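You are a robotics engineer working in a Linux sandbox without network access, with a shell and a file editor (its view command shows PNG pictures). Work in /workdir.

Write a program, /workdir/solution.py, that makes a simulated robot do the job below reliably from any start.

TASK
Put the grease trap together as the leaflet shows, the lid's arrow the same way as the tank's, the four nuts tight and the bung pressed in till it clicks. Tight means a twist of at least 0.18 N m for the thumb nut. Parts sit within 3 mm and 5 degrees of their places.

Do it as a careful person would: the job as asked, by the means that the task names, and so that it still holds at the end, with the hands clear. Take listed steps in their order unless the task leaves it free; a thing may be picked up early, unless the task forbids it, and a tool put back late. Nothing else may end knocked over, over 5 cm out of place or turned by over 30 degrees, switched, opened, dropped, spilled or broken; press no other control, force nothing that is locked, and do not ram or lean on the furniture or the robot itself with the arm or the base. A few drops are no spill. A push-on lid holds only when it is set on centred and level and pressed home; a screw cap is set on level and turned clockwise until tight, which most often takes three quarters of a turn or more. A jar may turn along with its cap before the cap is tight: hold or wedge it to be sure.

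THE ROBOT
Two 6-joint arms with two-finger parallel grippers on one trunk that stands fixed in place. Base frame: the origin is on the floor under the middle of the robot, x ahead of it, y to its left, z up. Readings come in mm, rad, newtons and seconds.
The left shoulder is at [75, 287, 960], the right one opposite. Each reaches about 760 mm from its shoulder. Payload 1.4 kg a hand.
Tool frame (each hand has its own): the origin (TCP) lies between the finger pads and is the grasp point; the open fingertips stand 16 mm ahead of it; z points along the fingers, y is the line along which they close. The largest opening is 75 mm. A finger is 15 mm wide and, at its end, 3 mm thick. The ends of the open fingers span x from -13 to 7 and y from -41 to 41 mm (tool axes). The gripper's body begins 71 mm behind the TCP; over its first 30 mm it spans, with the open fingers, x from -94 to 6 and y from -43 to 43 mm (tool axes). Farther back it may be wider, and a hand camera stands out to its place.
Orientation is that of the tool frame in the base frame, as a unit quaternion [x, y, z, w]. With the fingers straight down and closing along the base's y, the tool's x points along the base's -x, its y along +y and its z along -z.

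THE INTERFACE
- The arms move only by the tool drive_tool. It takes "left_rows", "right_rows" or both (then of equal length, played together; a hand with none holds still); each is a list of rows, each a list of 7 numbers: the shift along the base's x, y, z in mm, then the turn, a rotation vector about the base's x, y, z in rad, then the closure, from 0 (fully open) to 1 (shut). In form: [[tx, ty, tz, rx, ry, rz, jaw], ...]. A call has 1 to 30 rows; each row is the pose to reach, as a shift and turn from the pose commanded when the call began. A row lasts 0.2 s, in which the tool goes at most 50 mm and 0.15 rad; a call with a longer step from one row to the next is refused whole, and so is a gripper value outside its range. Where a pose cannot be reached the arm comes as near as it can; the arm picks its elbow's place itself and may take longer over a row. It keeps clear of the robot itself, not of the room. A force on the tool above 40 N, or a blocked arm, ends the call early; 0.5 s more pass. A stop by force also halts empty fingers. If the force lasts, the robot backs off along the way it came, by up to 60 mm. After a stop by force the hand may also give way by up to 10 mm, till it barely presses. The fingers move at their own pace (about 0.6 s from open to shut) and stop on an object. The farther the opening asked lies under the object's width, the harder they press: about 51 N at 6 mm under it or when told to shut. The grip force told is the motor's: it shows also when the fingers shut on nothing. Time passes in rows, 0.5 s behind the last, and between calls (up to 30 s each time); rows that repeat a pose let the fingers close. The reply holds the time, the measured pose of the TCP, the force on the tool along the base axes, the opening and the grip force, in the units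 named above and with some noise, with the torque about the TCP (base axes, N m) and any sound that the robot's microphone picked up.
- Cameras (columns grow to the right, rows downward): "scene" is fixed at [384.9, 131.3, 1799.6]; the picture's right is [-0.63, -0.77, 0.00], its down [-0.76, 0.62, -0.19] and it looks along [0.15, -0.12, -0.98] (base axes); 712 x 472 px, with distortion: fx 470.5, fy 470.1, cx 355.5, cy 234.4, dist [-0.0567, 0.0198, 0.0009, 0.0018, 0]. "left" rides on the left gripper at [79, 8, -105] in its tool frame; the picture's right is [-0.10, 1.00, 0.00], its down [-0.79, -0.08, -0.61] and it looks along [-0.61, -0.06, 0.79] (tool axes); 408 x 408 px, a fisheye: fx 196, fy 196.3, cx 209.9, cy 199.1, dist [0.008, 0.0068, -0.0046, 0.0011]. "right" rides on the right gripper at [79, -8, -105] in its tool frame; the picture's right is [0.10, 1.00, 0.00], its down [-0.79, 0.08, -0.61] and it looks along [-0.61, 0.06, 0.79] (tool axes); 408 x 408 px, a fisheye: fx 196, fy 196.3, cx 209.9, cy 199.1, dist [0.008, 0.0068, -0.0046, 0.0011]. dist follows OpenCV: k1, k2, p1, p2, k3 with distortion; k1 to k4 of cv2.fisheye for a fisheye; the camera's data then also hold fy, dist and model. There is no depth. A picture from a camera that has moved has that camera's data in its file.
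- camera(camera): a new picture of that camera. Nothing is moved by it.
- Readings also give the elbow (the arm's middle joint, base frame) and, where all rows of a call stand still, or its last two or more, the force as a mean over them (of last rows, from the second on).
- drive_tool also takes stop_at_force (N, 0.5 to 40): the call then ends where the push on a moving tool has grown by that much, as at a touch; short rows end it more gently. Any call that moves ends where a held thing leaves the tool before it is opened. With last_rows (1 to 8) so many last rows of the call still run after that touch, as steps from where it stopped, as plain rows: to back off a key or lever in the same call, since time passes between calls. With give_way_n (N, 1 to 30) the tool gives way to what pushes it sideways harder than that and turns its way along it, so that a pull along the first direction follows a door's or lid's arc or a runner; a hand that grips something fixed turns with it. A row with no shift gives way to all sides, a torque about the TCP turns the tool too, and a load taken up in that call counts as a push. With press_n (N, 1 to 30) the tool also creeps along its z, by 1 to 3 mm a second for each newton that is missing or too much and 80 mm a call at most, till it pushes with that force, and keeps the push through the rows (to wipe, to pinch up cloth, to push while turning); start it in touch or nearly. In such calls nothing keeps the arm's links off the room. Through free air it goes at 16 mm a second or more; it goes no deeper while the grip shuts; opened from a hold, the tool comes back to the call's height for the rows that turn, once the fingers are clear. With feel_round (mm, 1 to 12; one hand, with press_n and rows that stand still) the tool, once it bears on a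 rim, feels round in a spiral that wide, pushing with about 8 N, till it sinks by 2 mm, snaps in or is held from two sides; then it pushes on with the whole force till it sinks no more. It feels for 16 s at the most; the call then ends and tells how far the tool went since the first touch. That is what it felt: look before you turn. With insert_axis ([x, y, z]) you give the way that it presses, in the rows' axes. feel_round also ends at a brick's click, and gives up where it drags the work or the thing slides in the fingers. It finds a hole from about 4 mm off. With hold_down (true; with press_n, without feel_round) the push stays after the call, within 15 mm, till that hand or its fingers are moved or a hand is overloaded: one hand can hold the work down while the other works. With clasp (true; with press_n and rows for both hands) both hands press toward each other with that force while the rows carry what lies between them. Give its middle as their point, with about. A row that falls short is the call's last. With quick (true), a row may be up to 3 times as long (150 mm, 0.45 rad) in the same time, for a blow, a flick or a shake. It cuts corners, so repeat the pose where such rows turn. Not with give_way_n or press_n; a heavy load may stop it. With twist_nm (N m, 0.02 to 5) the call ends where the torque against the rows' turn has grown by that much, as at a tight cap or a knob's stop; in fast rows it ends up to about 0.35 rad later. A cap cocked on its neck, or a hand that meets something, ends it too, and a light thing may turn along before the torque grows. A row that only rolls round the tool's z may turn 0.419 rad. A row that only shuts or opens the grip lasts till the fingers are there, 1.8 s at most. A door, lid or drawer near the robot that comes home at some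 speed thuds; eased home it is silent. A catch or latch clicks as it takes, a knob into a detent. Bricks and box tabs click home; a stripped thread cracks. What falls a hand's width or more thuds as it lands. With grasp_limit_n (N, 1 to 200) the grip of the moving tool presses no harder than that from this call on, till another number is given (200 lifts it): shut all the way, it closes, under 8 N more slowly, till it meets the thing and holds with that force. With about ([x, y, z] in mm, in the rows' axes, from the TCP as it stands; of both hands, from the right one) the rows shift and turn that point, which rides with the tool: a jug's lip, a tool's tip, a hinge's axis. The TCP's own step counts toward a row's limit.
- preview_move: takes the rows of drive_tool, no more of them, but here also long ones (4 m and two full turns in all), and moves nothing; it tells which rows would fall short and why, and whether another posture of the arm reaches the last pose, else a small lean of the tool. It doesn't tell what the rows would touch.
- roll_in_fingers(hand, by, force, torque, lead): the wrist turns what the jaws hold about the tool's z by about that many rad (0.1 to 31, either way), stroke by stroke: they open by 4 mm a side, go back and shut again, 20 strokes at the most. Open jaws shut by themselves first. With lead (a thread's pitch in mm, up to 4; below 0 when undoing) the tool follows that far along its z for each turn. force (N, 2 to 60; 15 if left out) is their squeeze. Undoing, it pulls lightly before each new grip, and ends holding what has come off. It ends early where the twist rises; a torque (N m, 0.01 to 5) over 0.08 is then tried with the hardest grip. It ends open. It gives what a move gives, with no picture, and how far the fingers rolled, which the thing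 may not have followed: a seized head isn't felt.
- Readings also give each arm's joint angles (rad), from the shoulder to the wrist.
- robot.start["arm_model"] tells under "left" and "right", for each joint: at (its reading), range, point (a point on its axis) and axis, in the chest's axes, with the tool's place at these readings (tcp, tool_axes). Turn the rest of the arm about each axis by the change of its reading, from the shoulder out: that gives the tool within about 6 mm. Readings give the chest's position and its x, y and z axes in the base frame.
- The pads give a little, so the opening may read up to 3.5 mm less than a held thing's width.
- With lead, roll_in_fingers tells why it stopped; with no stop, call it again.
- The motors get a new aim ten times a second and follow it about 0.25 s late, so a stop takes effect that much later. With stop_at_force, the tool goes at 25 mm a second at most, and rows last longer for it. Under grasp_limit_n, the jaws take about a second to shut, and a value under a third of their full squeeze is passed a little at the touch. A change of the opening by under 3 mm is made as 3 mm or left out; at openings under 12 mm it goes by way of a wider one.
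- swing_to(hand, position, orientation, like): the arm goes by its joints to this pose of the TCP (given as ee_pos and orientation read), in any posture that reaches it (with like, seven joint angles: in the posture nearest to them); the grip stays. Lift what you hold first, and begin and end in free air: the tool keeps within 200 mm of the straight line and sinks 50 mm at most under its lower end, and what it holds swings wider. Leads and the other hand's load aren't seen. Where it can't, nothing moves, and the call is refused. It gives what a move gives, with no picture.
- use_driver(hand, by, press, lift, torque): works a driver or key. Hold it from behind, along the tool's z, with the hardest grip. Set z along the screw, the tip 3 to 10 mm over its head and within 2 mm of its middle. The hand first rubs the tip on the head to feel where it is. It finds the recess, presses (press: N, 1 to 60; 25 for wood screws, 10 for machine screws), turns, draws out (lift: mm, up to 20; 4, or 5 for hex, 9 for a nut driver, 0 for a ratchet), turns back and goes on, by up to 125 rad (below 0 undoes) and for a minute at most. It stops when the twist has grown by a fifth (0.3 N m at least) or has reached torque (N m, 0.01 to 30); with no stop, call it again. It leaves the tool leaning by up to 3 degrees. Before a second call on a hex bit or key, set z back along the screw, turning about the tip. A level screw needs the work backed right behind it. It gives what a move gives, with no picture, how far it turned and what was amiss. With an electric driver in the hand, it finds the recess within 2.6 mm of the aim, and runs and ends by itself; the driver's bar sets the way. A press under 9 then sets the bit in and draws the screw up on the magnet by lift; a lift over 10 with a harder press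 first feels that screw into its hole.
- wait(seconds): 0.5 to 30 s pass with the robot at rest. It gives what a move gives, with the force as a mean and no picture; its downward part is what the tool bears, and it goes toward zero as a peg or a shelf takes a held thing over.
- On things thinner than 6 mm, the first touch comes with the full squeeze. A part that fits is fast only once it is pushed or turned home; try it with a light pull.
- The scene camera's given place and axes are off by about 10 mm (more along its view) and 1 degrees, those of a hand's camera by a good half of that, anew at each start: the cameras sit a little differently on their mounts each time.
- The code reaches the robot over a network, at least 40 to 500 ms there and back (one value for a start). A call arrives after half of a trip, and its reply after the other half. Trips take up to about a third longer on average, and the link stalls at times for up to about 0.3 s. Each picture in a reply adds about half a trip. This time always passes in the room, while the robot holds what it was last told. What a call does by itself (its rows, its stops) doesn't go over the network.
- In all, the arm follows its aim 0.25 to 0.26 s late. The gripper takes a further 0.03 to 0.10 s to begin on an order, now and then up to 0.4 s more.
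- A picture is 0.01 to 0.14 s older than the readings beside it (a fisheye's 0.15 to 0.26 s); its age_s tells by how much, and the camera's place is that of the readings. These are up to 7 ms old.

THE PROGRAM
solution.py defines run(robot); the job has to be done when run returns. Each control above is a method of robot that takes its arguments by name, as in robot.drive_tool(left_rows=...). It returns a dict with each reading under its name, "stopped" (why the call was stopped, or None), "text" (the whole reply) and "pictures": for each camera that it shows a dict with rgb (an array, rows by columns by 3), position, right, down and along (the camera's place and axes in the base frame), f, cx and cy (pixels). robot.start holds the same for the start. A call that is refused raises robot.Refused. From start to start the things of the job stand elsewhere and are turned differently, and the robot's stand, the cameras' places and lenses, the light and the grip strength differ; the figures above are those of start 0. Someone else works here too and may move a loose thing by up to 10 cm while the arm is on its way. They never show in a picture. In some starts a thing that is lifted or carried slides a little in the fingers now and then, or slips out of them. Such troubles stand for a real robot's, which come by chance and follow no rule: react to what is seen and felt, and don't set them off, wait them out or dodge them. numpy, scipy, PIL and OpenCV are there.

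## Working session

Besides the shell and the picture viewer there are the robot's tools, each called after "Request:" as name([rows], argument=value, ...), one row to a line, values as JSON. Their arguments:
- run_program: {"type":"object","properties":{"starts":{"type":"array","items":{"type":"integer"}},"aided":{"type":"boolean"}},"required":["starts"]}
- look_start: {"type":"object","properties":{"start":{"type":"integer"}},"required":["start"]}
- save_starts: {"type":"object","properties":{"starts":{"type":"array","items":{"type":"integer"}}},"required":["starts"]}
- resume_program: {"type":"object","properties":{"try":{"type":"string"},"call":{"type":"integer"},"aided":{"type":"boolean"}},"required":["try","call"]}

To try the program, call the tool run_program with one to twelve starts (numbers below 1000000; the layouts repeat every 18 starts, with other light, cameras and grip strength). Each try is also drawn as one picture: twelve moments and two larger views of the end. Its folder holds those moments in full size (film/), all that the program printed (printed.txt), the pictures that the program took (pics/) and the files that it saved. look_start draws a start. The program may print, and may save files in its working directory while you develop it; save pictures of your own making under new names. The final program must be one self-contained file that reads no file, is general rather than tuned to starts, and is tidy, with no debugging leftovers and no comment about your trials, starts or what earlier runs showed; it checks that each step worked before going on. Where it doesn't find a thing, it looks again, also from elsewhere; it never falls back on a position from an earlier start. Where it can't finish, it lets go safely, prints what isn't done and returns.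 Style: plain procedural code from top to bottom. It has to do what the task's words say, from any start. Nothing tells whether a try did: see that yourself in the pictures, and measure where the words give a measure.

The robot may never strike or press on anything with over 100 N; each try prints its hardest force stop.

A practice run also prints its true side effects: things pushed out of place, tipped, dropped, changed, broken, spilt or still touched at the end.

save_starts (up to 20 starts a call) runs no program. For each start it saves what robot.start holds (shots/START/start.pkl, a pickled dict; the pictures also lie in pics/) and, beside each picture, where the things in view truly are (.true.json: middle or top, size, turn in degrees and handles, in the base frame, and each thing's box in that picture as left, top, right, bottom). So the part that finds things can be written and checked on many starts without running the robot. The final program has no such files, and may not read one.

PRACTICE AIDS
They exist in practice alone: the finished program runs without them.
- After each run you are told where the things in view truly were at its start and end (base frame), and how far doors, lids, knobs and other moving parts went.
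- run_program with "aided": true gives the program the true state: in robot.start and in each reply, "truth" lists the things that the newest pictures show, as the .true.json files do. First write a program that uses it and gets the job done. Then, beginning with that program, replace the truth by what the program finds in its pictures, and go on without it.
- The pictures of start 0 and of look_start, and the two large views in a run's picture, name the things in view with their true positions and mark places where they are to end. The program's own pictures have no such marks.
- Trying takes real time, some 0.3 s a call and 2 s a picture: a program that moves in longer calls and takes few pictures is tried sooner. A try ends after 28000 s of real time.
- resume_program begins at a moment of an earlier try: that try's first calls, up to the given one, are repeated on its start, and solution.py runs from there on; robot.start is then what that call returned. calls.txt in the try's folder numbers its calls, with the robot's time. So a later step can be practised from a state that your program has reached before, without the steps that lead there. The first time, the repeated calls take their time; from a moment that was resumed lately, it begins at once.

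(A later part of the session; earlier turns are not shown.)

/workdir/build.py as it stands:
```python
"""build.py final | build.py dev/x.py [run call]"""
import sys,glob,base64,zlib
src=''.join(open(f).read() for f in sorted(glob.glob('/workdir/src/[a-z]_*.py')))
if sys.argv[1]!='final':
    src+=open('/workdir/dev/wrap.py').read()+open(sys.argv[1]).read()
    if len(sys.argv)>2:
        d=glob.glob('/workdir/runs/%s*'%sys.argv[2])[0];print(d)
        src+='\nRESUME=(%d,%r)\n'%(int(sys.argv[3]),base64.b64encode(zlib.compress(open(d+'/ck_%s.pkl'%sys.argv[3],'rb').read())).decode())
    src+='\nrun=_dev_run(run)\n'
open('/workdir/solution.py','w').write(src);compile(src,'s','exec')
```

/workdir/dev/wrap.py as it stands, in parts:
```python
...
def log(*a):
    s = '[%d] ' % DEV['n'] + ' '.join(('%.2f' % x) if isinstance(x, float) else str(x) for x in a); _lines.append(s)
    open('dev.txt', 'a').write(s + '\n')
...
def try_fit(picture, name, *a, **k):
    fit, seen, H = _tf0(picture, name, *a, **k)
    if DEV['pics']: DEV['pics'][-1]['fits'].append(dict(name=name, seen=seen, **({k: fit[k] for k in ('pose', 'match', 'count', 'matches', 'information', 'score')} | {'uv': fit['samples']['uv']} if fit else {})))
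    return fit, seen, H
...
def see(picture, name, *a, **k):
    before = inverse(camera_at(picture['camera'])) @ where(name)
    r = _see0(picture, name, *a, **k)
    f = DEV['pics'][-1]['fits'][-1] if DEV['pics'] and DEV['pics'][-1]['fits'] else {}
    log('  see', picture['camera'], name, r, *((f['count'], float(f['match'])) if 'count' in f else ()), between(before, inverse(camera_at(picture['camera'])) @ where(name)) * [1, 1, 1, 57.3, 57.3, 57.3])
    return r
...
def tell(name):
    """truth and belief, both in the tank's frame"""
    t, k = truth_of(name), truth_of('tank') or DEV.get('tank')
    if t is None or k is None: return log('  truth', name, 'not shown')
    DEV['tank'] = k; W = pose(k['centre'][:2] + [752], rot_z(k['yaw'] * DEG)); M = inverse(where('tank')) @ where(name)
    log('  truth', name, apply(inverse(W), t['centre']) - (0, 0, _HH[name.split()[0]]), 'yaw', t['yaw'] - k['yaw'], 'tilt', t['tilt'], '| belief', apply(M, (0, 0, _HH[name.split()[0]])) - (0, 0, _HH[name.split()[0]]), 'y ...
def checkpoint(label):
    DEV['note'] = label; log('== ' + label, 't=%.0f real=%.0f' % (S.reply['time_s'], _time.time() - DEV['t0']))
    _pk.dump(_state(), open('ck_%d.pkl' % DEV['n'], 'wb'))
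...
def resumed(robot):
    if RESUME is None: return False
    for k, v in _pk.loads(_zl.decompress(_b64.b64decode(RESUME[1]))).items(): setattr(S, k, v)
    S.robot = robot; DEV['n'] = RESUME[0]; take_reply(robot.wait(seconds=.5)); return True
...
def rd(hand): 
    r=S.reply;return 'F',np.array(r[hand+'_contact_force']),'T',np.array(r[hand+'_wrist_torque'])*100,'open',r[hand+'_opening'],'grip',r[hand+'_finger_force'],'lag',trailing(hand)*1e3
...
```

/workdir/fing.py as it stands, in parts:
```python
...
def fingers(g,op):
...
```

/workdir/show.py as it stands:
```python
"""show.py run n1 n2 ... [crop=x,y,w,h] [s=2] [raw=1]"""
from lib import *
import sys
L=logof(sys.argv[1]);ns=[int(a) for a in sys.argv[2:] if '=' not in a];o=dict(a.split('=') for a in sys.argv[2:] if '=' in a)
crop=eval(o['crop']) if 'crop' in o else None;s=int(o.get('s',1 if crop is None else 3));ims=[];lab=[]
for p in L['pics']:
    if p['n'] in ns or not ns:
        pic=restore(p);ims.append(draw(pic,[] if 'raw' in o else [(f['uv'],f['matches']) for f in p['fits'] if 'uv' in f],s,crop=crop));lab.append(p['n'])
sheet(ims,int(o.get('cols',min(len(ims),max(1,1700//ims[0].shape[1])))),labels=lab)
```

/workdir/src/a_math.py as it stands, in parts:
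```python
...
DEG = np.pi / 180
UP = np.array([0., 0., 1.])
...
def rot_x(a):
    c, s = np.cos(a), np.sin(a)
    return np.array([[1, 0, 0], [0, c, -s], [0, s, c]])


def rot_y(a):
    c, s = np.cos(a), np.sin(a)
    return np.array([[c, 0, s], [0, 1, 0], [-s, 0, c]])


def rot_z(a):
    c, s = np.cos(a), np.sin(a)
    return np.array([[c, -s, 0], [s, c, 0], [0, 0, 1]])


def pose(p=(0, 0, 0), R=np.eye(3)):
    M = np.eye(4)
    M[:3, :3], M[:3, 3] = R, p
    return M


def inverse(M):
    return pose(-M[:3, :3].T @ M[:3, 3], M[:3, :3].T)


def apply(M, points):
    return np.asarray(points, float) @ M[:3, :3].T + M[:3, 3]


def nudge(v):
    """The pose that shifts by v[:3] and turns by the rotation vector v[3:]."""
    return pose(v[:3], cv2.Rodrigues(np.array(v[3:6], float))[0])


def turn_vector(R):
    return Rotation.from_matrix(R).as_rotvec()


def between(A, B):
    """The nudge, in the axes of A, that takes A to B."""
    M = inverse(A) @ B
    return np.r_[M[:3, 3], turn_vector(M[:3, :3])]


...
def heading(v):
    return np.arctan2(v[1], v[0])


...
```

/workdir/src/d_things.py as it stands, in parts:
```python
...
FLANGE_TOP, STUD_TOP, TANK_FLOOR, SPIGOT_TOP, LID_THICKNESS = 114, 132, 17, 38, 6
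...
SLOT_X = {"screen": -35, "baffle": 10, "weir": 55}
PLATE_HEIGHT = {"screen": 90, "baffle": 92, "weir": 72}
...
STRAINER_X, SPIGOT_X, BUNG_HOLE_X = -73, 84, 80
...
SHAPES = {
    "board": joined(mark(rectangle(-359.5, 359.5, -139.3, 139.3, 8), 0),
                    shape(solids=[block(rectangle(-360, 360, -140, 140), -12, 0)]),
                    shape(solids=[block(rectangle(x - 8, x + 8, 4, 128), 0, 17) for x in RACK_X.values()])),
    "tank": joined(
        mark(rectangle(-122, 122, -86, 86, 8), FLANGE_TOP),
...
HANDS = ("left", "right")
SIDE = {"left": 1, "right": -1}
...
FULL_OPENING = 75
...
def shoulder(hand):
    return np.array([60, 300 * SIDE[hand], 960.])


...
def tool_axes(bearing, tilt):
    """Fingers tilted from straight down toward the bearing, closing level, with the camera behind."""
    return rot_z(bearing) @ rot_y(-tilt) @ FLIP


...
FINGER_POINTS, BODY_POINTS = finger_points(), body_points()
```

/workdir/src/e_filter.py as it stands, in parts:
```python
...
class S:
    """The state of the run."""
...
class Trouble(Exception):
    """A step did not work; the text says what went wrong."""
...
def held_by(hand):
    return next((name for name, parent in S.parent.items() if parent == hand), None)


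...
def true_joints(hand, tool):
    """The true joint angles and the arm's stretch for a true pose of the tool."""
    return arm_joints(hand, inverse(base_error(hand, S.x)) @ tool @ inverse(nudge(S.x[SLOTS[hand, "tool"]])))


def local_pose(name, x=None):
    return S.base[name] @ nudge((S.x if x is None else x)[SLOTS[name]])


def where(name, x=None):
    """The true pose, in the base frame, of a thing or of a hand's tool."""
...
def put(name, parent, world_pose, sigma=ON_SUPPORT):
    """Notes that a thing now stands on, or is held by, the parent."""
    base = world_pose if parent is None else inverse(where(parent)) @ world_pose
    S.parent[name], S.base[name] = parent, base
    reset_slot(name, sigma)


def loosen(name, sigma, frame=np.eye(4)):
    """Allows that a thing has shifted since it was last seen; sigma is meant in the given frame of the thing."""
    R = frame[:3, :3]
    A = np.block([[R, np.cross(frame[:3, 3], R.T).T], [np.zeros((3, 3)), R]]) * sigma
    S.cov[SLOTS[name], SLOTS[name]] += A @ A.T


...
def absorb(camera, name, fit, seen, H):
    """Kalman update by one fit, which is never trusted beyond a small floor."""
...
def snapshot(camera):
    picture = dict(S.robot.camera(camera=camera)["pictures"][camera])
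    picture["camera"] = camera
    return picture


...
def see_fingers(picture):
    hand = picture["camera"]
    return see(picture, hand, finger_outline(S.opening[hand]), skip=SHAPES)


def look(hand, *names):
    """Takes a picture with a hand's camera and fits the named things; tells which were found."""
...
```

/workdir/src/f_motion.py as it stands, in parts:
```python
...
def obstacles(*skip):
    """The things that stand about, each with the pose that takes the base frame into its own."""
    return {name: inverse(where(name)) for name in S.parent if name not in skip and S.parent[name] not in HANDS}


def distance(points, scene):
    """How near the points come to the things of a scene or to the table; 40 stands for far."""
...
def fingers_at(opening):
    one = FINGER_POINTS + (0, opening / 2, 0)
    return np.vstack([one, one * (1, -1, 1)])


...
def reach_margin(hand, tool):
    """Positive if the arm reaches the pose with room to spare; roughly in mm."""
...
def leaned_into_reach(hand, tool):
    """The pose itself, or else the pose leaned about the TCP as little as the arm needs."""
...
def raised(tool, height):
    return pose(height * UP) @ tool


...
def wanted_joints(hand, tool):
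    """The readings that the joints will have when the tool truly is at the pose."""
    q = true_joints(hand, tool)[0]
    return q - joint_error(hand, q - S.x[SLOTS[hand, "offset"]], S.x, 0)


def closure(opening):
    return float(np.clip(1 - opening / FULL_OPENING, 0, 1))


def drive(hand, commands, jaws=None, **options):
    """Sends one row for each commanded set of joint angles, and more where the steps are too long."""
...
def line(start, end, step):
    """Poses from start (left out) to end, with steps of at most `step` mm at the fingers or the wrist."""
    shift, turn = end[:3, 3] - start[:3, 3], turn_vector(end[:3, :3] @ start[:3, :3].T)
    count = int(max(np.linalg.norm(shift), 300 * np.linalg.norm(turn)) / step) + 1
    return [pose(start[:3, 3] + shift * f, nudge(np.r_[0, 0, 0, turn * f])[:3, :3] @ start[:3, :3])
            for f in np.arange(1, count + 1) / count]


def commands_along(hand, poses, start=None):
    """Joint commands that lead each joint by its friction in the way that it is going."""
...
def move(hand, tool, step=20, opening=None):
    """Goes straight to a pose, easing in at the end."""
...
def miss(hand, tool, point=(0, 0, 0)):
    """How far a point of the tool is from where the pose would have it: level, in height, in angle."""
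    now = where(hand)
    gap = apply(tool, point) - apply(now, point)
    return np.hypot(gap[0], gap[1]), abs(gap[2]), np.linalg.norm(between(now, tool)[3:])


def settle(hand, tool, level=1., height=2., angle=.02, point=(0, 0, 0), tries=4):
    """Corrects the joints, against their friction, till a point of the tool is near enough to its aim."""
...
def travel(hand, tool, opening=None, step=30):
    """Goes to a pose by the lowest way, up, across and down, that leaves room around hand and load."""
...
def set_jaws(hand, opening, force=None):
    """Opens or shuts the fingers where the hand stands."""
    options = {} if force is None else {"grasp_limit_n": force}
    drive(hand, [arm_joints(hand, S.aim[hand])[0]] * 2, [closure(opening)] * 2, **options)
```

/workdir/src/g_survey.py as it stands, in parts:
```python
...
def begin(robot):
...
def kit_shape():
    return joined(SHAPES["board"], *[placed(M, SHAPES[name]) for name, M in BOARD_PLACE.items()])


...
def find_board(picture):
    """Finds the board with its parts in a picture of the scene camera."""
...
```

```bash
cd /workdir && cat > src/h_grip.py <<'E'


# ---------------------------------------------------------------- taking and leaving

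ALL_ROUND, BOTH_WAYS = np.arange(0, 360, 10) * DEG, (0, np.pi)
PAD = np.array([2., 0, 10])  # the middle of the pads' ends, in the tool's frame
HARDEST = 200


def grip_at(point, tilt, bearing=0.):
    """The tool's pose that has the pads' ends at a point, fingers tilted toward the bearing."""
    return pose(point, tool_axes(bearing, tilt)) @ pose(-PAD)


def tipped(grip, angle):
    """The grip leaned sideways, about the level line through the pads' ends."""
    point, axis = apply(grip, PAD), np.cross(grip[:3, 1], UP)
    return nudge(np.r_[point, axis * angle]) @ pose(-point) @ grip


def ease(hand, tool, points, scene, rise):
    """How well the hand gets to a pose from above; negative if it hardly does."""
    reach = min(reach_margin(hand, tool), reach_margin(hand, raised(tool, rise)) + 5)
    if reach < -10:
        return reach - 100
    room = min(distance(apply(raised(tool, height), points), scene) for height in (0, 25, 50, 80))
    q = true_joints(hand, tool)[0]
    return (min(reach, 22) + min(4 * (room - 5), 0) + .15 * min(room, 20)
            - 2 * abs(q[4] - np.pi / 2) - abs(q[5]))


def choose_grip(name, styles, turns, goal, openings, rise, leans=(0,)):
    """Picks the hand and the style of grip that suit both where the thing is and where it is to go.

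    Gives the score, the hand, the lean for taking, and the tool's pose on the thing for taking and leaving."""
    scene, start, end = obstacles(name), where(name), where("tank") @ goal
    wide, narrow = (np.vstack([fingers_at(opening), BODY_POINTS]) for opening in openings)
    options = []
    for hand in HANDS:
        for style, cost in styles:
            grips = [pose(R=rot_z(turn)) @ style for turn in turns]
            leave = max((ease(hand, end @ grip, narrow, scene, rise), k) for k, grip in enumerate(grips))
            take = max((ease(hand, start @ tipped(grip, lean), wide, scene, 20) - 1.5 * abs(lean) / DEG, k, lean)
                       for k, grip in enumerate(grips) for lean in leans) if leave[0] > -60 else (-99, 0, 0)
            low, high = sorted((take[0], leave[0]))
            options.append((low + .3 * high - cost, hand, take[2], grips[take[1]], grips[leave[1]]))
    return max(options, key=lambda option: option[0])


def park(hand):
    bearing = .5 * SIDE[hand]
    travel(hand, pose(shoulder(hand) + rot_z(bearing) @ (250, 0, 60), tool_axes(bearing, 0)))


def use(hand):
    """Takes the other hand out of the way and lets this one get its bearings."""
    other = HANDS[hand == "left"]
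    if S.working != hand and np.linalg.norm((where(other)[:3, 3] - where("tank")[:3, 3])[:2]) < 520:
        park(other)
    S.working = hand
    if hand not in S.oriented:
        for k, spot in enumerate([(-40 * SIDE[hand], -130, 290), (40, -60, 240)]):
            spot = apply(where("tank"), spot)
            tool = pose(spot, tool_axes(heading(spot - shoulder(hand)) - .5 * k * SIDE[hand], 25 * DEG))
            travel(hand, leaned_into_reach(hand, tool), FULL_OPENING)
            picture = snapshot(hand)
            if not S.oriented and not k:
                see(picture, "board", kit_shape(), skip=SHAPES)
            for name in S.parent:
                see(picture, name)
            see_fingers(picture)
        S.oriented.append(hand)


def see_load(picture):
    """Checks that the carried thing lies in the fingers as before, and notes it if it has slid."""
    name, before = held_by(picture["camera"]), S.cov.copy()
    loosen(name, (3, .2, 3, .3 * DEG, 4 * DEG, .3 * DEG), inverse(local_pose(name)) @ pose(PAD))
    fit, seen, H = try_fit(picture, name)
    if fit and fit["match"] > .55:
        moved = np.sqrt(np.mean((fit["samples"]["jacobian"] @ between(seen, fit["pose"])) ** 2))
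        log("  load", name, fit["count"], float(fit["match"]), "moved", float(moved), between(seen, fit["pose"]) * (1, 1, 1, 57, 57, 57))
        if moved > .7:
            absorb(picture["camera"], name, fit, seen, H)
            return True
    S.cov = before
    return bool(fit and fit["match"] > .55)


def watch(hand, *names):
    """Looks at the tank and the named things, and at what the hand carries."""
    look(hand, "tank", *names)
    name = held_by(hand)
    if name and not see_load(S.picture):
        log("load not seen")


def take(name, plan, opening, width, hover):
    """Grips a thing, lifts it a little and notes how it lies between the fingers."""
    _, hand, lean, grip, leave = plan
    use(hand)
    for height in (hover + 30, hover, 0):
        tool = raised(where(name) @ tipped(grip, lean), height)
        if height > hover:
            travel(hand, leaned_into_reach(hand, tool), opening)
        else:
            move(hand, tool, 10)
        found = look(hand, "board", "tank", name)
        tell(name)
        if height <= hover:
            settle(hand, raised(where(name) @ tipped(grip, lean), height), 2 if height else 1, 4 if height else 1.5)
    look(hand, "board", "tank", name)
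    lies = inverse(where(hand)) @ where(name) @ tipped(grip, lean)
    log("lies", between(np.eye(4), lies) * (1, 1, 1, 57, 57, 57))
    set_jaws(hand, 0, 9 if lean else HARDEST)
    log("shut", *rd(hand))
    lies = pose(lies[:3, 3] * (1, 0, 1), rot_y(turn_vector(lies[:3, :3])[1]))
    put(name, hand, where(hand) @ lies @ inverse(leave), np.zeros(6))
    loosen(name, (.7, .3, .7, .5 * DEG, .7 * DEG, .5 * DEG), leave @ pose(PAD))
    move(hand, leaned_into_reach(hand, raised(where(hand), 28)), 6)
    if lean:
        set_jaws(hand, 0, HARDEST)
    log("lifted", *rd(hand))
    if not -4 < S.opening[hand] - width < 3:
        raise Trouble(f"the {name} is not in the fingers")
    look(hand, "board", "tank", name)
    tell(name)
    return hand


def tool_for(name, place):
    """The tool's pose that has the carried thing at a place in the tank's frame."""
    return where("tank") @ place @ inverse(local_pose(name))


def off(name, place):
    """How far a thing is from a place in the tank's frame, as a nudge."""
    return between(where("tank") @ place, where(name))


def line_up(hand, name, place, level, angle, *names):
    """Carries the thing over a place, lowers it there, and corrects it by sight."""
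    travel(hand, leaned_into_reach(hand, tool_for(name, raised(place, 18))))
    watch(hand, *names)
    move(hand, tool_for(name, place), 7)
    for _ in range(4):
        watch(hand, *names)
        tell(name)
        aim, point = tool_for(name, place), local_pose(name)[:3, 3]
        if (np.array(miss(hand, aim, point)) <= (1.2 * level, 3.5, 1.2 * angle)).all():
            break
        settle(hand, aim, level, 3, angle, point)


def guide(hand, name, places, step=5):
    """Leads the carried thing through places in the tank's frame."""
    poses = [where(hand)]
    for place in places:
        poses += line(poses[-1], tool_for(name, place), step)
    drive(hand, commands_along(hand, poses[1:]))


def leave_thing(hand, name, opening, rise=35):
    """Lets go of the thing where it is, draws the hand up and looks at it."""
    lies, tool = inverse(where("tank")) @ where(name), where(hand)
    put(name, "tank", where("tank") @ lies, (1, 1, 1.5, 1 * DEG, 1 * DEG, .7 * DEG))
    drive(hand, [wanted_joints(hand, tool)] * 3, [S.jaw[hand], closure(opening), closure(opening)])
    move(hand, leaned_into_reach(hand, raised(tool, rise)), 7)
    found = look(hand, "tank", name)[name]
    tell(name)
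    return found
E
cat > src/i_steps.py <<'E'


# ---------------------------------------------------------------- the steps of the leaflet

def fit_plate(name):
    height, goal = PLATE_HEIGHT[name], pose((SLOT_X[name], 0, TANK_FLOOR))
    styles = [(grip_at((0, y, height - 15), tilt * DEG, 90 * DEG), .05 * (tilt - y))
              for tilt in range(10, 56, 5) for y in (0, -15, -30)]
    plan = choose_grip(name, styles, BOTH_WAYS, goal, (22, 14), 105, np.arange(-15, 16, 3) * DEG)
    log(name, plan[:3], apply(plan[3], PAD), np.arccos(-plan[3][2, 2]) / DEG)
    hand = take(name, plan, 22, 3, 32)

    def corner_at(y, z, slant):
        return pose((SLOT_X[name], y, z), rot_x(slant * DEG)) @ pose((0, 60.8, 0))

    line_up(hand, name, corner_at(-57, FLANGE_TOP + 5, 6), .8, .012)
    checkpoint("over " + name)
    guide(hand, name, [corner_at(-57, FLANGE_TOP - 6, 6), corner_at(-63, FLANGE_TOP - 7, 6),
                       corner_at(-63, FLANGE_TOP - 14, 0), corner_at(-61, FLANGE_TOP - 28, 0)], 4)
    watch(hand); tell(name); log(*rd(hand))
    guide(hand, name, [raised(goal, -3)], 8)
    watch(hand); tell(name); log(*rd(hand))
    leave_thing(hand, name, 14)


def fit_strainer():
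    name, goal = "strainer", pose((STRAINER_X, 0, TANK_FLOOR), rot_z(90 * DEG))
    styles = [(grip_at((0, 0, 86.5), tilt * DEG), .05 * tilt) for tilt in range(0, 56, 5)]
    plan = choose_grip(name, styles, BOTH_WAYS, goal, (66, 51), 105)
    log(name, plan[:3], apply(plan[3], PAD), np.arccos(-plan[3][2, 2]) / DEG)
    hand = take(name, plan, 66, 51, 22)
    line_up(hand, name, raised(goal, 103), 1, .015)
    checkpoint("over " + name)
    guide(hand, name, [raised(goal, 10)], 8)
    watch(hand); tell(name); log(*rd(hand))
    settle(hand, tool_for(name, raised(goal, 8)), .8, 3, .015, local_pose(name)[:3, 3])
    guide(hand, name, [raised(goal, -3)], 5)
    watch(hand); tell(name); log(*rd(hand))
    leave_thing(hand, name, 55)


def fit_pipe():
    name, goal = "pipe", pose((SPIGOT_X, 0, TANK_FLOOR))
    styles = [(grip_at((0, 0, z), tilt * DEG), .05 * tilt + .3 * (z - 68)) for tilt in range(0, 56, 5) for z in (68, 72)]
    plan = choose_grip(name, styles, ALL_ROUND, goal, (44, 34), 105)
    log(name, plan[:3], apply(plan[3], PAD), np.arccos(-plan[3][2, 2]) / DEG)
    hand = take(name, plan, 44, 28, 26)
    travel(hand, leaned_into_reach(hand, tool_for(name, raised(goal, 108))))
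    watch(hand); tell(name)
    guide(hand, name, [raised(goal, 100), raised(goal, 28)], 8)
    for _ in range(2):
        watch(hand); tell(name)
        settle(hand, tool_for(name, raised(goal, 26)), .5, 3, .02, local_pose(name)[:3, 3])
    watch(hand); tell(name)
    checkpoint("over " + name)
    for h in (14, -3):
        guide(hand, name, [raised(goal, h)], 4)
        watch(hand); tell(name); log(*rd(hand))
    checkpoint("on " + name)
    leave_thing(hand, name, 35)


def fit_lid():
    name, goal = "lid", pose((0, 0, FLANGE_TOP))
    styles = [(grip_at((x, 0, 16), tilt * DEG), .05 * tilt - .2 * x) for tilt in range(0, 61, 5) for x in (0, -12, -24)]
    plan = choose_grip(name, styles, (0,), goal, (34, 34), 30)
    log(name, plan[:3], apply(plan[3], PAD), np.arccos(-plan[3][2, 2]) / DEG)
    hand = take(name, plan, 34, 14.6, 30)
    checkpoint("lid lifted")
    line_up(hand, name, raised(goal, 24), .6, .006)
    checkpoint("over " + name)
    for h in (12, -3):
        guide(hand, name, [raised(goal, h)], 4)
        watch(hand); tell(name); log(*rd(hand))
    leave_thing(hand, name, 34)
E
cat > dev/p1.py <<'E'
def run(robot):
    if not resumed(robot): find_board(begin(robot))
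    for name in SLOT_X:
        fit_plate(name);checkpoint('done '+name)
    fit_strainer();checkpoint('done strainer')
    fit_pipe();checkpoint('done pipe')
    fit_lid();checkpoint('done lid')
E
python3 build.py dev/p1.py
```

```text
(no output)
```

Request:
run_program(starts=[11,14], aided=true)

```text
start 11: the program ran to its end; ended at 278 s after 189 calls; force stops 0; side effects: none; picture: runs/016_start11/film.png
truly, at the start (base frame, mm): grease trap tank middle [445.0, -15.0, 818.0], turned -87.0 degrees; perforated screen middle [486.0, -303.0, 797.0], turned -87.0 degrees; arched baffle middle [480.0, -204.0, 798.0], turned -87.0 degrees; low weir middle [483.0, -254.0, 788.0], turned -87.0 degrees; crumb strainer middle [341.0, -237.0, 798.0], turned 3.0 degrees; outlet pipe middle [347.0, -346.0, 792.0], turned -87.0 degrees; trap lid middle [388.0, 244.0, 768.0], turned 3.0 degrees; thumb nut middle [291.0, 101.0, 761.0], turned -87.0 degrees; thumb nut middle [295.0, 41.0, 761.0], turned -87.0 degrees; thumb nut middle [298.0, -19.0, 761.0], turned -87.0 degrees; thumb nut middle [302.0, -79.0, 761.0], turned -87.0 degrees; inspection bung middle [305.0, -139.0, 765.0], turned -87.0 degrees; white parts board middle [403.0, -18.0, 754.0], turned -87.0 degrees
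truly, at the end (base frame, mm): grease trap tank middle [445.0, -15.0, 818.0], turned -87.0 degrees; outlet pipe middle [450.0, -100.0, 810.0], turned 4.0 degrees; trap lid middle [447.0, -18.0, 900.0], turned -87.0 degrees; thumb nut middle [291.0, 101.0, 761.0], turned -87.0 degrees; thumb nut middle [295.0, 41.0, 761.0], turned -87.0 degrees; thumb nut middle [298.0, -19.0, 761.0], turned -87.0 degrees; thumb nut middle [302.0, -79.0, 761.0], turned -87.0 degrees; inspection bung middle [305.0, -139.0, 765.0], turned -87.0 degrees; white parts board middle [403.0, -18.0, 754.0], turned -87.0 degrees; grease trap leaflet middle [767.0, 1.0, 873.0], turned -97.0 degrees
truly, parts that move: pizza box left front ear turns from 90 (shut) to 0 (open) degrees: -0 at the start, -0 to -0 on the way, -0 at the end

start 14: the program ran to its end; ended at 32 s after 22 calls; force stops 0; side effects: gt screen is still touched; picture: runs/016_start14/film.png
truly, at the start (base frame, mm): grease trap tank middle [472.0, 393.0, 818.0], turned -37.0 degrees; perforated screen middle [719.0, 240.0, 797.0], turned -37.0 degrees; arched baffle middle [638.0, 299.0, 798.0], turned -37.0 degrees; low weir middle [679.0, 270.0, 788.0], turned -37.0 degrees; crumb strainer middle [575.0, 171.0, 798.0], turned 53.0 degrees; outlet pipe middle [663.0, 106.0, 792.0], turned -37.0 degrees; trap lid middle [236.0, 516.0, 768.0], turned 53.0 degrees; thumb nut middle [284.0, 350.0, 761.0], turned -37.0 degrees; thumb nut middle [332.0, 314.0, 761.0], turned -37.0 degrees; thumb nut middle [380.0, 278.0, 761.0], turned -37.0 degrees; thumb nut middle [428.0, 242.0, 761.0], turned -37.0 degrees; inspection bung middle [476.0, 207.0, 765.0], turned -37.0 degrees; white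 parts board middle [447.0, 360.0, 754.0], turned -37.0 degrees
truly, at the end (base frame, mm): grease trap tank middle [472.0, 393.0, 818.0], turned -37.0 degrees; perforated screen middle [714.0, 243.0, 798.0], turned -37.0 degrees; arched baffle middle [638.0, 299.0, 798.0], turned -37.0 degrees; crumb strainer middle [574.0, 171.0, 798.0], turned 53.0 degrees; outlet pipe middle [663.0, 106.0, 792.0], turned -37.0 degrees; trap lid middle [236.0, 516.0, 768.0], turned 53.0 degrees; thumb nut middle [380.0, 278.0, 761.0], turned -37.0 degrees; thumb nut middle [428.0, 242.0, 761.0], turned -37.0 degrees; inspection bung middle [476.0, 207.0, 765.0], turned -37.0 degrees; white parts board middle [447.0, 360.0, 754.0], turned -37.0 degrees; grease trap leaflet middle [646.0, 622.0, 873.0], turned -40.0 degrees
EXC Trouble('the screen is not in the fingers')
```

```bash
cd /workdir && grep -v "see .* \(board\|tank\|left\|right\) True" runs/016_start11/dev.txt | cut -c1-190 | tail -n +25
```

```text
[7]   truth screen [289.8  25.9   0. ] yaw 0.00 tilt 0 | belief [289.4  25.8   0.2] yaw -0.2 tilt 0.2
[9]   see right screen True 95 0.79 [ 0.1  0.5  0.3 -0.  -0.2  0.1]
[9]   truth screen [289.8  25.9   0. ] yaw 0.00 tilt 0 | belief [289.5  26.2   0.4] yaw -0.2 tilt 0.4
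[12]   see right screen True 114 0.79 [-0.1  0.3 -0.1  0.1  0.1  0. ]
[12]   truth screen [289.8  25.9   0. ] yaw 0.00 tilt 0 | belief [289.5  26.4   0.4] yaw -0.2 tilt 0.3
[14]   see right screen True 115 0.79 [ 0.1  0.2  0.   0.  -0.   0. ]
[14] lies [ 1.   0.1 -0.1  0.1  0.3 -0.3]
[15] shut F [-3.3  1.2  0.6] T [-2.  3.  1.] open 2.60 grip 55.70 lag [ 6.4 11.3 -7.  -8.  -1.1  3.5]
[16] lifted F [ 0.   1.1 -3. ] T [ 1. -4. -1.] open 2.00 grip 56.30 lag [  0.  -20.  -13.5   5.3  -1.7   1.2]
[17]   see right screen True 92 0.75 [-0.5  0.8 -0.3  0.6  0.9  0.5]
[17]   truth screen [289.5  21.9   6. ] yaw 0.00 tilt 1 | belief [289.5  25.5  24.5] yaw 0.1 tilt 0.8
[19]   load screen 114 0.73 moved 1.26 [ 0.7 -3.  -3.9 -0.8 -0.4 -0.2]
[21]   load screen 124 0.78 moved 1.16 [ 0.3 -4.3 -1.9 -1.1 -0.3 -0.3]
[21]   truth screen [-34.5  -8.2 116. ] yaw 1.00 tilt 3 | belief [-34.4  -9.2 127.7] yaw 0.2 tilt 4.5
[25]   load screen 129 0.78 moved 0.87 [-0.1 -5.7 -1.1 -3.2  0.   0. ]
[25]   truth screen [-35.2  -2.2 112. ] yaw 1.00 tilt 2 | belief [-35.   -4.8 121.8] yaw -0.1 tilt 2.4
[30]   load screen 128 0.79 moved 1.09 [-0.3  2.3 -3.6  1.6 -0.1  0.1]
[30]   truth screen [-34.    1.8 113. ] yaw 0.00 tilt 4 | belief [-33.7   0.2 119.6] yaw -0.4 tilt 6.3
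[35]   load screen 127 0.77 moved 0.35 [-0.   0.3 -1.4 -0.3 -0.2  0. ]
[35]   truth screen [-34.1  -0.2 113. ] yaw 0.00 tilt 3 | belief [-34.2  -2.  120. ] yaw -0.1 tilt 5.3
[39] == over screen t=53 real=41
[41]   load screen 115 0.81 moved 0.57 [-0.2 -2.9 -2.4 -2.   0.  -0.2]
[41]   truth screen [-35.    0.8  80. ] yaw 1.00 tilt 2 | belief [-34.6  -0.6  86.3] yaw 0.2 tilt 0.2
[41] F [ 1.6  2.9 -0.6] T [-6.  2. -3.] open 2.00 grip 56.10 lag [ -4.3  -7.1  13.7 -10.9  -3.5  -3.3]
[43]   load screen 65 0.84 moved 0.40 [ 0.2  1.2 -0.7  0.2 -0.2 -0.2]
[43]   truth screen [-35.    0.8  19. ] yaw 0.00 tilt 1 | belief [-35.2  -1.1  25.2] yaw -0.1 tilt 0.6
[43] F [-0.5  1.6  6.4] T [ -6. -18.  -4.] open 2.00 grip 55.70 lag [  1.7  35.7  16.3 -24.8   6.1   3.5]
[46]   see right screen True 77 0.86 [-0.2  0.1  0.1 -0.1 -0.1 -0. ]
[46]   truth screen [-35.    0.8  18. ] yaw 0.00 tilt 0 | belief [-35.4  -1.   25.3] yaw -0.1 tilt 0.5
[46] == done screen t=65 real=54
[46] baffle (np.float64(30.49104130545971), 'right', np.float64(0.0)) [ 0.  0. 77.] 20.00
[48]   see right baffle True 77 0.83 [-0.3  0.8  0.  -0.   0.1  0. ]
[48]   truth baffle [190.6  25.1   0. ] yaw 0.00 tilt 0 | belief [189.8  25.    0.3] yaw 0.1 tilt 0.1
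[50]   see right baffle True 96 0.85 [-0.2  0.4 -0.  -0.   0.1  0. ]
[50]   truth baffle [190.6  25.1   0. ] yaw 0.00 tilt 0 | belief [189.7  25.3   0.2] yaw 0.1 tilt 0.1
[52]   see right baffle True 114 0.82 [-0.1  0.2  0.   0.   0.  -0. ]
[52]   truth baffle [190.6  25.1   0. ] yaw 0.00 tilt 0 | belief [189.7  25.5   0.2] yaw 0.1 tilt 0.1
[55]   see right baffle True 117 0.86 [ 0.1  0.1  0.   0.  -0.  -0. ]
[55] lies [-0.6  0.4 -1.1  0.  -0.4 -0. ]
[56] shut F [-0.3  0.4  0.2] T [ 3. -2.  3.] open 2.00 grip 55.90 lag [ -3.7 -19.8  -3.8   1.5   6.8   6.8]
[57] lifted F [-0.1 -0.8 -1.6] T [ 5. -2.  5.] open 2.00 grip 55.90 lag [ -0.9 -12.9 -16.4  16.5   2.6   2.1]
[58]   see right baffle True 119 0.84 [-0.4  0.4  0.1  0.2  0.2  0.2]
[58]   truth baffle [189.6  26.1  28. ] yaw 1.00 tilt 0 | belief [188.8  26.6  28.3] yaw 0.4 tilt 0.5
[60]   load baffle 118 0.81 moved 1.70 [-0.4 -0.2 -4.3  1.2  0.3  0. ]
[62]   load baffle 116 0.83 moved 0.51 [-0.2  1.5 -1.7  0.9 -0.   0.1]
[62]   truth baffle [ 11.9  -1.6 116. ] yaw 0.00 tilt 5 | belief [ 11.8  -2.8 122. ] yaw 0.1 tilt 5.6
[64]   load baffle 117 0.81 moved 0.50 [-0.1  1.3 -1.4  0.9 -0.1  0.1]
[64]   truth baffle [ 10.    0.5 117. ] yaw 0.00 tilt 5 | belief [  9.8  -0.9 122.9] yaw -0.1 tilt 6.0
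[64] == over baffle t=89 real=73
[66]   load baffle 103 0.83 moved 0.58 [-0.3  6.2 -1.5  3.   0.2 -0.3]
[66]   truth baffle [11.   0.4 78. ] yaw 0.00 tilt 1 | belief [10.3 -0.1 83.7] yaw 0.2 tilt 0.1
[66] F [4.  4.3 1.3] T [-7.  5. -3.] open 2.00 grip 56.10 lag [-3.9 14.6  4.2 -0.3 -4.5 -3.4]
[68]   load baffle 40 0.88 moved 1.64 [-2.4 -2.  -0.5 -1.6  1.3  0.5]
[68]   truth baffle [10.   0.5 18. ] yaw 0.00 tilt 1 | belief [ 8.5 -1.2 24.1] yaw 0.3 tilt 2.1
[68] F [-1.6  0.   7.4] T [ -2. -27.   4.] open 2.00 grip 55.80 lag [  3.1  23.4  30.3 -33.1   7.5   4.6]
[71]   see right baffle True 79 0.89 [ 0.1 -0.1  0.8  0.2  0.4 -0.4]
[71]   truth baffle [10.   0.5 18. ] yaw 0.00 tilt 0 | belief [ 9.  -1.4 24.9] yaw -0.2 tilt 2.3
[71] == done baffle t=101 real=85
[71] weir (np.float64(30.673562972730757), 'right', np.float64(0.0)) [ 0.  0. 57.] 10.00
[73]   see right weir True 63 0.91 [-0.1  0.6  0.  -0.   0.   0.1]
[73]   truth weir [240.7  25.4   0. ] yaw 0.00 tilt 0 | belief [239.8  25.5   0.2] yaw -0.0 tilt 0.1
[75]   see right weir True 88 0.89 [-0.3  0.3  0.  -0.   0.1  0. ]
[75]   truth weir [240.7  25.4   0. ] yaw 0.00 tilt 0 | belief [239.8  25.8   0.1] yaw -0.0 tilt 0.0
[78]   see right weir True 104 0.85 [ 0.2  0.  -0.1  0.  -0.  -0.1]
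[78]   truth weir [240.7  25.4   0. ] yaw 0.00 tilt 0 | belief [239.9  25.8   0.1] yaw -0.1 tilt 0.1
[82]   see right weir True 103 0.86 [-0.2 -0.1 -0.1 -0.   0.   0. ]
[82] lies [ 1.3  0.1  0.6 -0.   0.3 -0. ]
[83] shut F [ 0.7 -0.9 -1.2] T [-1. -5.  0.] open 2.00 grip 55.70 lag [  4.1 -11.9  -5.7   9.2  -6.3   0.4]
[84] lifted F [ 0.  -0.9 -2.3] T [-1. -4.  0.] open 2.00 grip 55.80 lag [ -1.4 -15.3 -13.1   6.9  -2.9   0.2]
[85]   see right weir True 94 0.79 [-0.5  0.4 -0.1  0.2  0.2  0.3]
[85]   truth weir [240.6  24.4  27. ] yaw 0.00 tilt 0 | belief [239.4  25.1  27.3] yaw 0.2 tilt 0.1
[87]   load weir 102 0.84 moved 0.59 [ 0.2  0.8 -0.2  1.2 -0.3 -0.2]
[89]   load weir 101 0.85 moved 0.45 [ 0.2  0.4  0.5  0.4 -0.2 -0.2]
[89]   truth weir [ 55.   -1.9 124. ] yaw 0.00 tilt 5 | belief [ 54.6  -1.1 124.3] yaw 0.1 tilt 5.7
[91]   load weir 100 0.83 moved 0.46 [ 0.3  0.4  0.4  0.3 -0.3 -0.3]
[91]   truth weir [ 55.   -0.9 124. ] yaw 0.00 tilt 6 | belief [ 55.3   0.1 124.7] yaw 0.1 tilt 6.2
[91] == over weir t=128 real=103
[93]   load weir 69 0.82 moved 1.21 [-1.6  1.8  0.   1.1  0.7  0.5]
[93]   truth weir [56.1  0.1 85. ] yaw 0.00 tilt 0 | belief [54.6  0.7 86.3] yaw 0.6 tilt 1.2
[93] F [0.2 0.4 1. ] T [-2.  3.  0.] open 2.00 grip 56.30 lag [-3.9 14.7  9.3 -4.6 -5.5 -4.1]
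[95]   load weir 30 0.91 moved 0.52 [-0.8 -1.9 -0.5 -1.4  0.6  0.1]
[95]   truth weir [55.1  0.1 19. ] yaw 0.00 tilt 1 | belief [54.1  1.1 19.9] yaw 0.0 tilt 0.5
[95] F [0.7 0.2 6.3] T [  0. -17.   3.] open 2.00 grip 56.00 lag [  6.6  22.4  19.9 -16.   12.9   9.4]
[98]   see right weir True 76 0.87 [-0.2 -0.1 -0.   0.1  0.  -0.3]
[98]   truth weir [55.1  0.1 18. ] yaw 0.00 tilt 0 | belief [53.9  1.  19.9] yaw -0.3 tilt 0.6
[98] == done weir t=140 real=115
[98] strainer (np.float64(12.034256011801551), 'right', 0) [ 0.   0.  86.5] 35.00
[100]   see right strainer True 253 0.82 [-0.2  1.3  1.2 -0.2  0.2  0.1]
[100]   truth strainer [ 216.3 -115.5    0. ] yaw 90.00 tilt 0 | belief [ 215.  -117.7    0.3] yaw 0.4 tilt 0.2
[102]   see right strainer True 250 0.78 [-0.1  0.3  0.3 -0.1  0.  -0.1]
[102]   truth strainer [ 216.3 -115.5    0. ] yaw 90.00 tilt 0 | belief [ 215.1 -117.3    0.4] yaw 0.4 tilt 0.2
[105]   see right strainer True 213 0.81 [-0.1  0.6  0.4  0.1  0.1 -0.1]
[105]   truth strainer [ 216.3 -115.5    0. ] yaw 90.00 tilt 0 | belief [ 215.1 -117.2    0.6] yaw 0.3 tilt 0.3
[109]   see right strainer True 231 0.79 [-0.   0.1  0.2  0.   0.  -0. ]
[109] lies [-0.9  0.2  0.   0.3  0.1  0.2]
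[110] shut F [0.6 0.3 2.4] T [-8. -5. -1.] open 57.00 grip 56.00 lag [ 5.8 10.  10.  -5.7  6.6  6.6]
[111] lifted F [ 0.3 -0.2 -3.3] T [ 2. -4.  2.] open 51.50 grip 56.00 lag [  0.1 -19.   -8.9   5.7   5.2   4.9]
[112]   see right strainer True 247 0.76 [-0.1  0.9 -0.6  0.6 -0.1 -0. ]
[112]   truth strainer [ 216.2 -116.5   26. ] yaw 91.00 tilt 1 | belief [ 214.7 -117.2   27.4] yaw -179.6 tilt 1.1
[115]   load strainer 247 0.82 moved 0.39 [-0.2  0.1 -0.4  0.   0.2  0.1]
[117]   load strainer 248 0.80 moved 0.34 [-0.3  0.3 -0.2  0.1  0.1  0.2]
[117]   truth strainer [-71.3  -3.3 111. ] yaw 1.00 tilt 2 | belief [-71.3  -2.3 112.8] yaw 90.2 tilt 1.3
[120]   load strainer 248 0.82 moved 0.40 [-0.3  0.2 -0.4  0.1  0.2  0.2]
[120]   truth strainer [-72.2  -1.2 118. ] yaw 1.00 tilt 1 | belief [-72.4  -0.4 120.4] yaw 90.2 tilt 0.0
[120] == over strainer t=174 real=137
[122]   load strainer 87 0.86 moved 0.41 [-1.5 -0.1  0.1  0.   0.8 -0.1]
[122]   truth strainer [-70.3  -3.3  22. ] yaw 1.00 tilt 1 | belief [-70.8  -2.7  23.8] yaw 90.0 tilt 0.5
[122] F [ 0.9  1.6 -0.5] T [-3.  4.  0.] open 51.50 grip 56.20 lag [ 2.7 16.8 -1.2 -8.4  7.4  5.6]
[126]   load strainer 82 0.87 moved 0.24 [-0.4 -0.1  0.1 -0.1  0.4 -0. ]
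[126]   truth strainer [-73.1  -0.2  18. ] yaw 0.00 tilt 0 | belief [-73.8   1.2  19.4] yaw 89.9 tilt 0.4
[126] F [1.2 1.  4.2] T [-18.  21.   2.] open 51.50 grip 56.10 lag [  0.2  20.6  19.4 -14.9  -0.5   3.2]
[129]   see right strainer True 120 0.86 [-1.1 -1.7  0.3  0.5  0.7  0.2]
[129]   truth strainer [-71.1   0.7  18. ] yaw 0.00 tilt 0 | belief [-71.8   0.7  19.7] yaw 90.1 tilt 0.6
[129] == done strainer t=186 real=148
[129] pipe (np.float64(28.721688783730688), 'right', 0) [ 0. -0. 68.] 10.00
[131]   see right pipe True 74 0.83 [ 1.3  1.1 -0.2  0.  -0.1  0. ]
[131]   truth pipe [ 325.4 -115.2    0. ] yaw 0.00 tilt 0 | belief [ 325.9 -115.7    0.3] yaw 0.0 tilt 0.3
[133]   see right pipe True 94 0.78 [-0.4  0.3 -0.2  0.1 -0.1 -0.1]
[133]   truth pipe [ 325.4 -115.2    0. ] yaw 0.00 tilt 0 | belief [ 325.7 -115.8    0.2] yaw -0.0 tilt 0.4
[135]   see right pipe True 101 0.84 [ 0.5  0.   0.   0.1 -0.1 -0. ]
[135]   truth pipe [ 325.4 -115.2    0. ] yaw 0.00 tilt 0 | belief [ 325.8 -115.6    0.2] yaw -0.1 tilt 0.5
[137]   see right pipe True 110 0.80 [-0.2  0.1  0.   0.1 -0.  -0. ]
[137] lies [ 0.5  0.2 -1.5  0.1 -0.  -0.1]
[138] shut F [-0.6 -0.7  0. ] T [-2.  0.  4.] open 26.40 grip 55.80 lag [  4.4  -8.3 -14.5  -2.1   4.6   2.1]
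[139] lifted F [ 0.7  0.1 -1.5] T [ 2. -8. -1.] open 26.40 grip 56.20 lag [  1.  -14.9 -10.8  11.2   1.2   2.4]
[140]   see right pipe True 89 0.80 [ 1.7 -0.5 -1.1 -0.3 -0.5  0. ]
[140]   truth pipe [ 326.5 -114.2   28. ] yaw 1.00 tilt 0 | belief [ 326.5 -114.8   29. ] yaw -90.3 tilt 0.4
[142]   load pipe 99 0.80 moved 0.55 [ 2.1 -0.5  2.5 -0.1  0.6 -0. ]
[142]   truth pipe [ 84.1  -0.4 121. ] yaw 91.00 tilt 1 | belief [ 83.6  -1.3 121.3] yaw 0.0 tilt 0.7
[144]   load pipe 65 0.85 moved 0.47 [ 0.7 -0.2  1.8  0.   1.   0. ]
[144]   truth pipe [85.1 -0.5 43. ] yaw 91.00 tilt 1 | belief [84.9 -1.  43.9] yaw 0.1 tilt 0.2
[147]   load pipe 63 0.86 moved 0.44 [ 0.4 -0.1  1.7  0.   1.   0. ]
[147]   truth pipe [84.1  0.6 41. ] yaw 91.00 tilt 0 | belief [84.   0.1 41.7] yaw 0.0 tilt 0.2
[148]   load pipe 62 0.87 moved 0.46 [-0.1 -0.1  1.5  0.1  1.2  0. ]
[148]   truth pipe [84.1  0.6 41. ] yaw 91.00 tilt 0 | belief [84.   0.1 41.7] yaw 0.0 tilt 0.2
[148] == over pipe t=216 real=173
[150]   load pipe 59 0.87 moved 0.39 [-2.4  0.5  0.3  0.3  2.   0. ]
[150]   truth pipe [85.1  0.5 29. ] yaw 91.00 tilt 0 | belief [85.5  0.4 29.9] yaw -0.2 tilt 0.1
[150] F [2.4 1.5 0.6] T [-2.  8. -5.] open 26.40 grip 55.60 lag [ 3.7 16.1  4.6 -0.8  3.3  7.7]
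[152]   load pipe 32 0.82 moved 0.53 [-0.1  0.1  0.5  0.   0.1  0. ]
[152]   truth pipe [85.1  0.5 18. ] yaw 91.00 tilt 0 | belief [83.9 -0.2 18.5] yaw 0.0 tilt 0.2
[152] F [ 1.2 -0.8  5.2] T [4. 1. 3.] open 26.40 grip 56.00 lag [  3.5  21.8  15.8 -18.   -1.7   6.7]
[152] == on pipe t=220 real=178
[155]   see right pipe True 53 0.85 [0.5 0.2 1.5 0.  1.2 0. ]
[155]   truth pipe [85.1  0.5 18. ] yaw 91.00 tilt 0 | belief [85.3 -0.1 20. ] yaw 0.0 tilt 1.2
[155] == done pipe t=225 real=180
[155] lid (np.float64(27.184535086325553), 'left', 0) [ 0.  0. 16.] 25.00
[158]   see left strainer True 89 0.83 [-0.3  0.4  0.3  0.4 -0.1  0.1]
[158]   see left pipe True 33 0.76 [-0.2  0.1  0.1 -0.1 -0.   0. ]
[158]   see left lid True 45 0.89 [ 0.9 -2.  -0.3 -0.2 -0.1 -0.3]
[158]   see left bung True 24 0.70 [-0.   0.2 -0.  -0.  -0.   0. ]
[158]   see left screen True 24 0.84 [-0.3  0.2 -2.  -0.  -0.2  0. ]
[158]   see left baffle True 40 0.73 [ 0.9  0.3 -2.9 -0.4 -0.8 -0.2]
[158]   see left weir True 22 0.69 [ 0.3 -1.   1.  -0.   0.1 -0. ]
[158]   see left nut 1 None [0. 0. 0. 0. 0. 0.]
[158]   see left nut 2 True 21 0.91 [ 0.6  0.3  0.   0.  -0.   0. ]
[158]   see left nut 3 True 20 0.90 [ 0.5  0.2  0.1 -0.  -0.   0. ]
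[158]   see left nut 4 True 21 0.84 [ 0.4 -0.1  0.2 -0.  -0.   0. ]
[160]   see left strainer True 60 0.84 [ 0.  -0.6 -0.   0.1 -0.1 -0.1]
[160]   see left pipe True 42 0.76 [-0.5  0.1 -0.8 -0.  -0.2  0. ]
[160]   see left lid None [0. 0. 0. 0. 0. 0.]
[160]   see left bung True 30 0.75 [-0.  -0.6  0.2 -0.  -0.  -0. ]
[160]   see left screen True 81 0.81 [-0.5  0.1 -0.2  0.3  0.  -0.1]
[160]   see left baffle True 93 0.62 [ 0.7 -0.  -1.   0.1 -0.4 -0.3]
[160]   see left weir True 61 0.84 [-0.6 -2.3 -0.   0.1  0.6 -0. ]
[160]   see left nut 1 None [0. 0. 0. 0. 0. 0.]
[160]   see left nut 2 None [0. 0. 0. 0. 0. 0.]
[160]   see left nut 3 True 24 0.90 [ 0.2 -0.3  0.2 -0.   0.   0. ]
[160]   see left nut 4 True 25 0.88 [ 0.3 -0.1  0.1 -0.  -0.   0. ]
[162]   see left lid True 324 0.88 [-1.2  2.   3.1  1.   0.2  0.2]
[162]   truth lid [-261.6  -43.4    0. ] yaw 90.00 tilt 0 | belief [-263.4  -42.4   -0.1] yaw 90.0 tilt 0.1
[164]   see left lid True 320 0.88 [-0.9  0.6  1.5  0.2  0.1  0.1]
[164]   truth lid [-261.6  -43.4    0. ] yaw 90.00 tilt 0 | belief [-263.6  -43.     0.4] yaw 90.1 tilt 0.2
[168]   see left lid True 296 0.86 [-0.3  0.2  0.7  0.1  0.1  0. ]
[168]   truth lid [-261.6  -43.4    0. ] yaw 90.00 tilt 0 | belief [-263.5  -43.2    0.7] yaw 90.2 tilt 0.2
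[171]   see left lid True 297 0.87 [ 0.4 -0.3  0.2 -0.1 -0.1 -0. ]
[171] lies [ 0.6  0.5 -0.7 -0.1  0.2  0. ]
[172] shut F [ 0.8 -0.1  0.9] T [ 2. -5.  1.] open 15.60 grip 55.90 lag [  4.2 -10.4  -8.    6.7   2.3   3.1]
[173] lifted F [ 1.  -1.  -5.5] T [ 1. -2.  2.] open 15.60 grip 56.20 lag [  2.2 -11.5 -10.9  13.6   1.    2.4]
[174]   see left board None [0. 0. 0. 0. 0. 0.]
[174]   see left lid True 294 0.81 [-0.4 -0.2 -0.9  0.   0.2 -0.2]
[174]   truth lid [-260.5  -41.4   29. ] yaw 90.00 tilt 0 | belief [-263.2  -41.9   29.8] yaw 90.3 tilt 0.1
[174] == lid lifted t=257 real=198
[176]   see left tank None [0. 0. 0. 0. 0. 0.]
[176]   load lid 303 0.74 moved 4.67 [-0.1 -0.1 -4.9  0.1 -0.7  0. ]
[178]   see left tank None [0. 0. 0. 0. 0. 0.]
[178]   load lid 303 0.73 moved 0.10 [ 0.1 -0.1 -0.   0.  -0.   0. ]
[178]   truth lid [  2.   -0.1 137. ] yaw 0.00 tilt 1 | belief [  0.7  -0.  138.4] yaw -0.2 tilt 0.5
[182]   see left tank None [0. 0. 0. 0. 0. 0.]
[182]   load lid 302 0.74 moved 0.11 [ 0.  -0.   0.  -0.  -0.1 -0. ]
[182]   truth lid [  1.   -0.1 135. ] yaw 0.00 tilt 0 | belief [  0.5   0.  136.9] yaw -0.1 tilt 0.2
[182] == over lid t=269 real=207
[184]   see left tank None [0. 0. 0. 0. 0. 0.]
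[184]   load lid 298 0.69 moved 0.54 [-0.3 -0.1  0.1 -0.2  0.5 -0. ]
[184]   truth lid [  3.1   1.8 132. ] yaw 0.00 tilt 0 | belief [  2.5   0.5 133.7] yaw -0.4 tilt 0.7
[184] F [ 7.4 -5.1  3.7] T [30. 36.  3.] open 15.60 grip 56.20 lag [ -0.9   5.7  36.2 -23.1   5.2   0.9]
[186]   see left tank None [0. 0. 0. 0. 0. 0.]
[186]   load lid 302 0.69 moved 1.80 [-0.8 -0.3  0.3 -0.8  1.4 -0.1]
[186]   truth lid [  3.1   1.8 132. ] yaw 0.00 tilt 0 | belief [  1.4   1.5 132.9] yaw 0.0 tilt 0.5
[186] F [ 2.4 -1.5  7.6] T [ 30.  31. -14.] open 15.60 grip 56.10 lag [ -3.2  44.5  39.1 -31.2  10.6   5.8]
[189]   see left tank None [0. 0. 0. 0. 0. 0.]
[189]   see left lid True 329 0.77 [ 0.1  0.   0.1  0.2  0.1 -0.1]
[189]   truth lid [  3.1   1.8 132. ] yaw 0.00 tilt 0 | belief [  1.4   1.5 132.9] yaw -0.1 tilt 0.7
[189] == done lid t=278 real=215
[189] end real=215
```

```bash
cd /workdir && cut -c1-190 runs/016_start14/dev.txt | tail -n 38 | head -28
```

```text
[4]   see left weir True 25 0.91 [-0.1 -1.1  0.1 -0.  -0.   0.2]
[4]   see left nut 1 None [0. 0. 0. 0. 0. 0.]
[4]   see left nut 2 True 17 0.92 [ 0.1 -0.6  0.1 -0.   0.   0. ]
[4]   see left nut 3 True 27 0.90 [ 0.1 -0.6  0.1 -0.   0.   0. ]
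[4]   see left nut 4 True 26 0.87 [-0.3 -0.4  0.  -0.  -0.  -0. ]
[4]   see left left True 115 0.88 [-0.1  0.  -0.   0.1 -0.1  0. ]
[6]   see left board True 52 0.89 [ 4.9 -3.4 -0.8 -0.1 -0.8  0.1]
[6]   see left tank True 139 0.70 [ 0.7 -0.2  0.4  0.1  0.2  0.1]
[6]   see left screen True 79 0.80 [ 0.4 -0.2 -0.4  0.  -0.  -0.5]
[6]   truth screen [289.3  26.5   0. ] yaw 0.00 tilt 0 | belief [290.9  24.1  -0.1] yaw -0.4 tilt 0.1
[8]   see left board False 38 0.48 [0. 0. 0. 0. 0. 0.]
[8]   see left tank False 29 0.49 [0. 0. 0. 0. 0. 0.]
[8]   see left screen False 53 0.35 [0. 0. 0. 0. 0. 0.]
[8]   truth screen [289.3  26.5   0. ] yaw 0.00 tilt 0 | belief [290.9  24.1  -0.1] yaw -0.4 tilt 0.1
[14]   see left board True 16 0.81 [-5.2 -1.9 -1.5 -0.4  1.2 -0. ]
[14]   see left tank None [0. 0. 0. 0. 0. 0.]
[14]   see left screen False 12 0.45 [0. 0. 0. 0. 0. 0.]
[14]   truth screen [285.7  26.2   0. ] yaw 0.00 tilt 5 | belief [290.9  24.2  -0.3] yaw -0.4 tilt 0.0
[19]   see left board True 40 0.69 [ 3.4  0.7  2.4  0.2 -0.8 -0.1]
[19]   see left tank None [0. 0. 0. 0. 0. 0.]
[19]   see left screen False 22 0.38 [0. 0. 0. 0. 0. 0.]
[19] lies [-10.5 -10.3  -7.6  -0.8  -0.   -0.8]
[20] shut F [ 5.2 -2.3  0.8] T [49. 81. 25.] open 7.60 grip 21.40 lag [-4.8 -5.6  8.  30.7  0.5 12.3]
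[22] lifted F [-2.1  1.9 -9.4] T [60. 90. 46.] open 7.90 grip 23.60 lag [ -2.3 -28.  -53.7  48.6   9.5   4.7]
[22] EXC Traceback (most recent call last):
  File "solution.py", line 1310, in run
    try: main(robot)
         ~~~~^^^^^^^
```

```bash
cd /workdir && python3 show.py 016_start11 14 17 19 35 41 43 178 184 s=1 cols=4 && cp v/a.png v/b.png && python3 show.py 016_start14 6 8 14 19 s=1 cols=4
```

```text
(no output)
```

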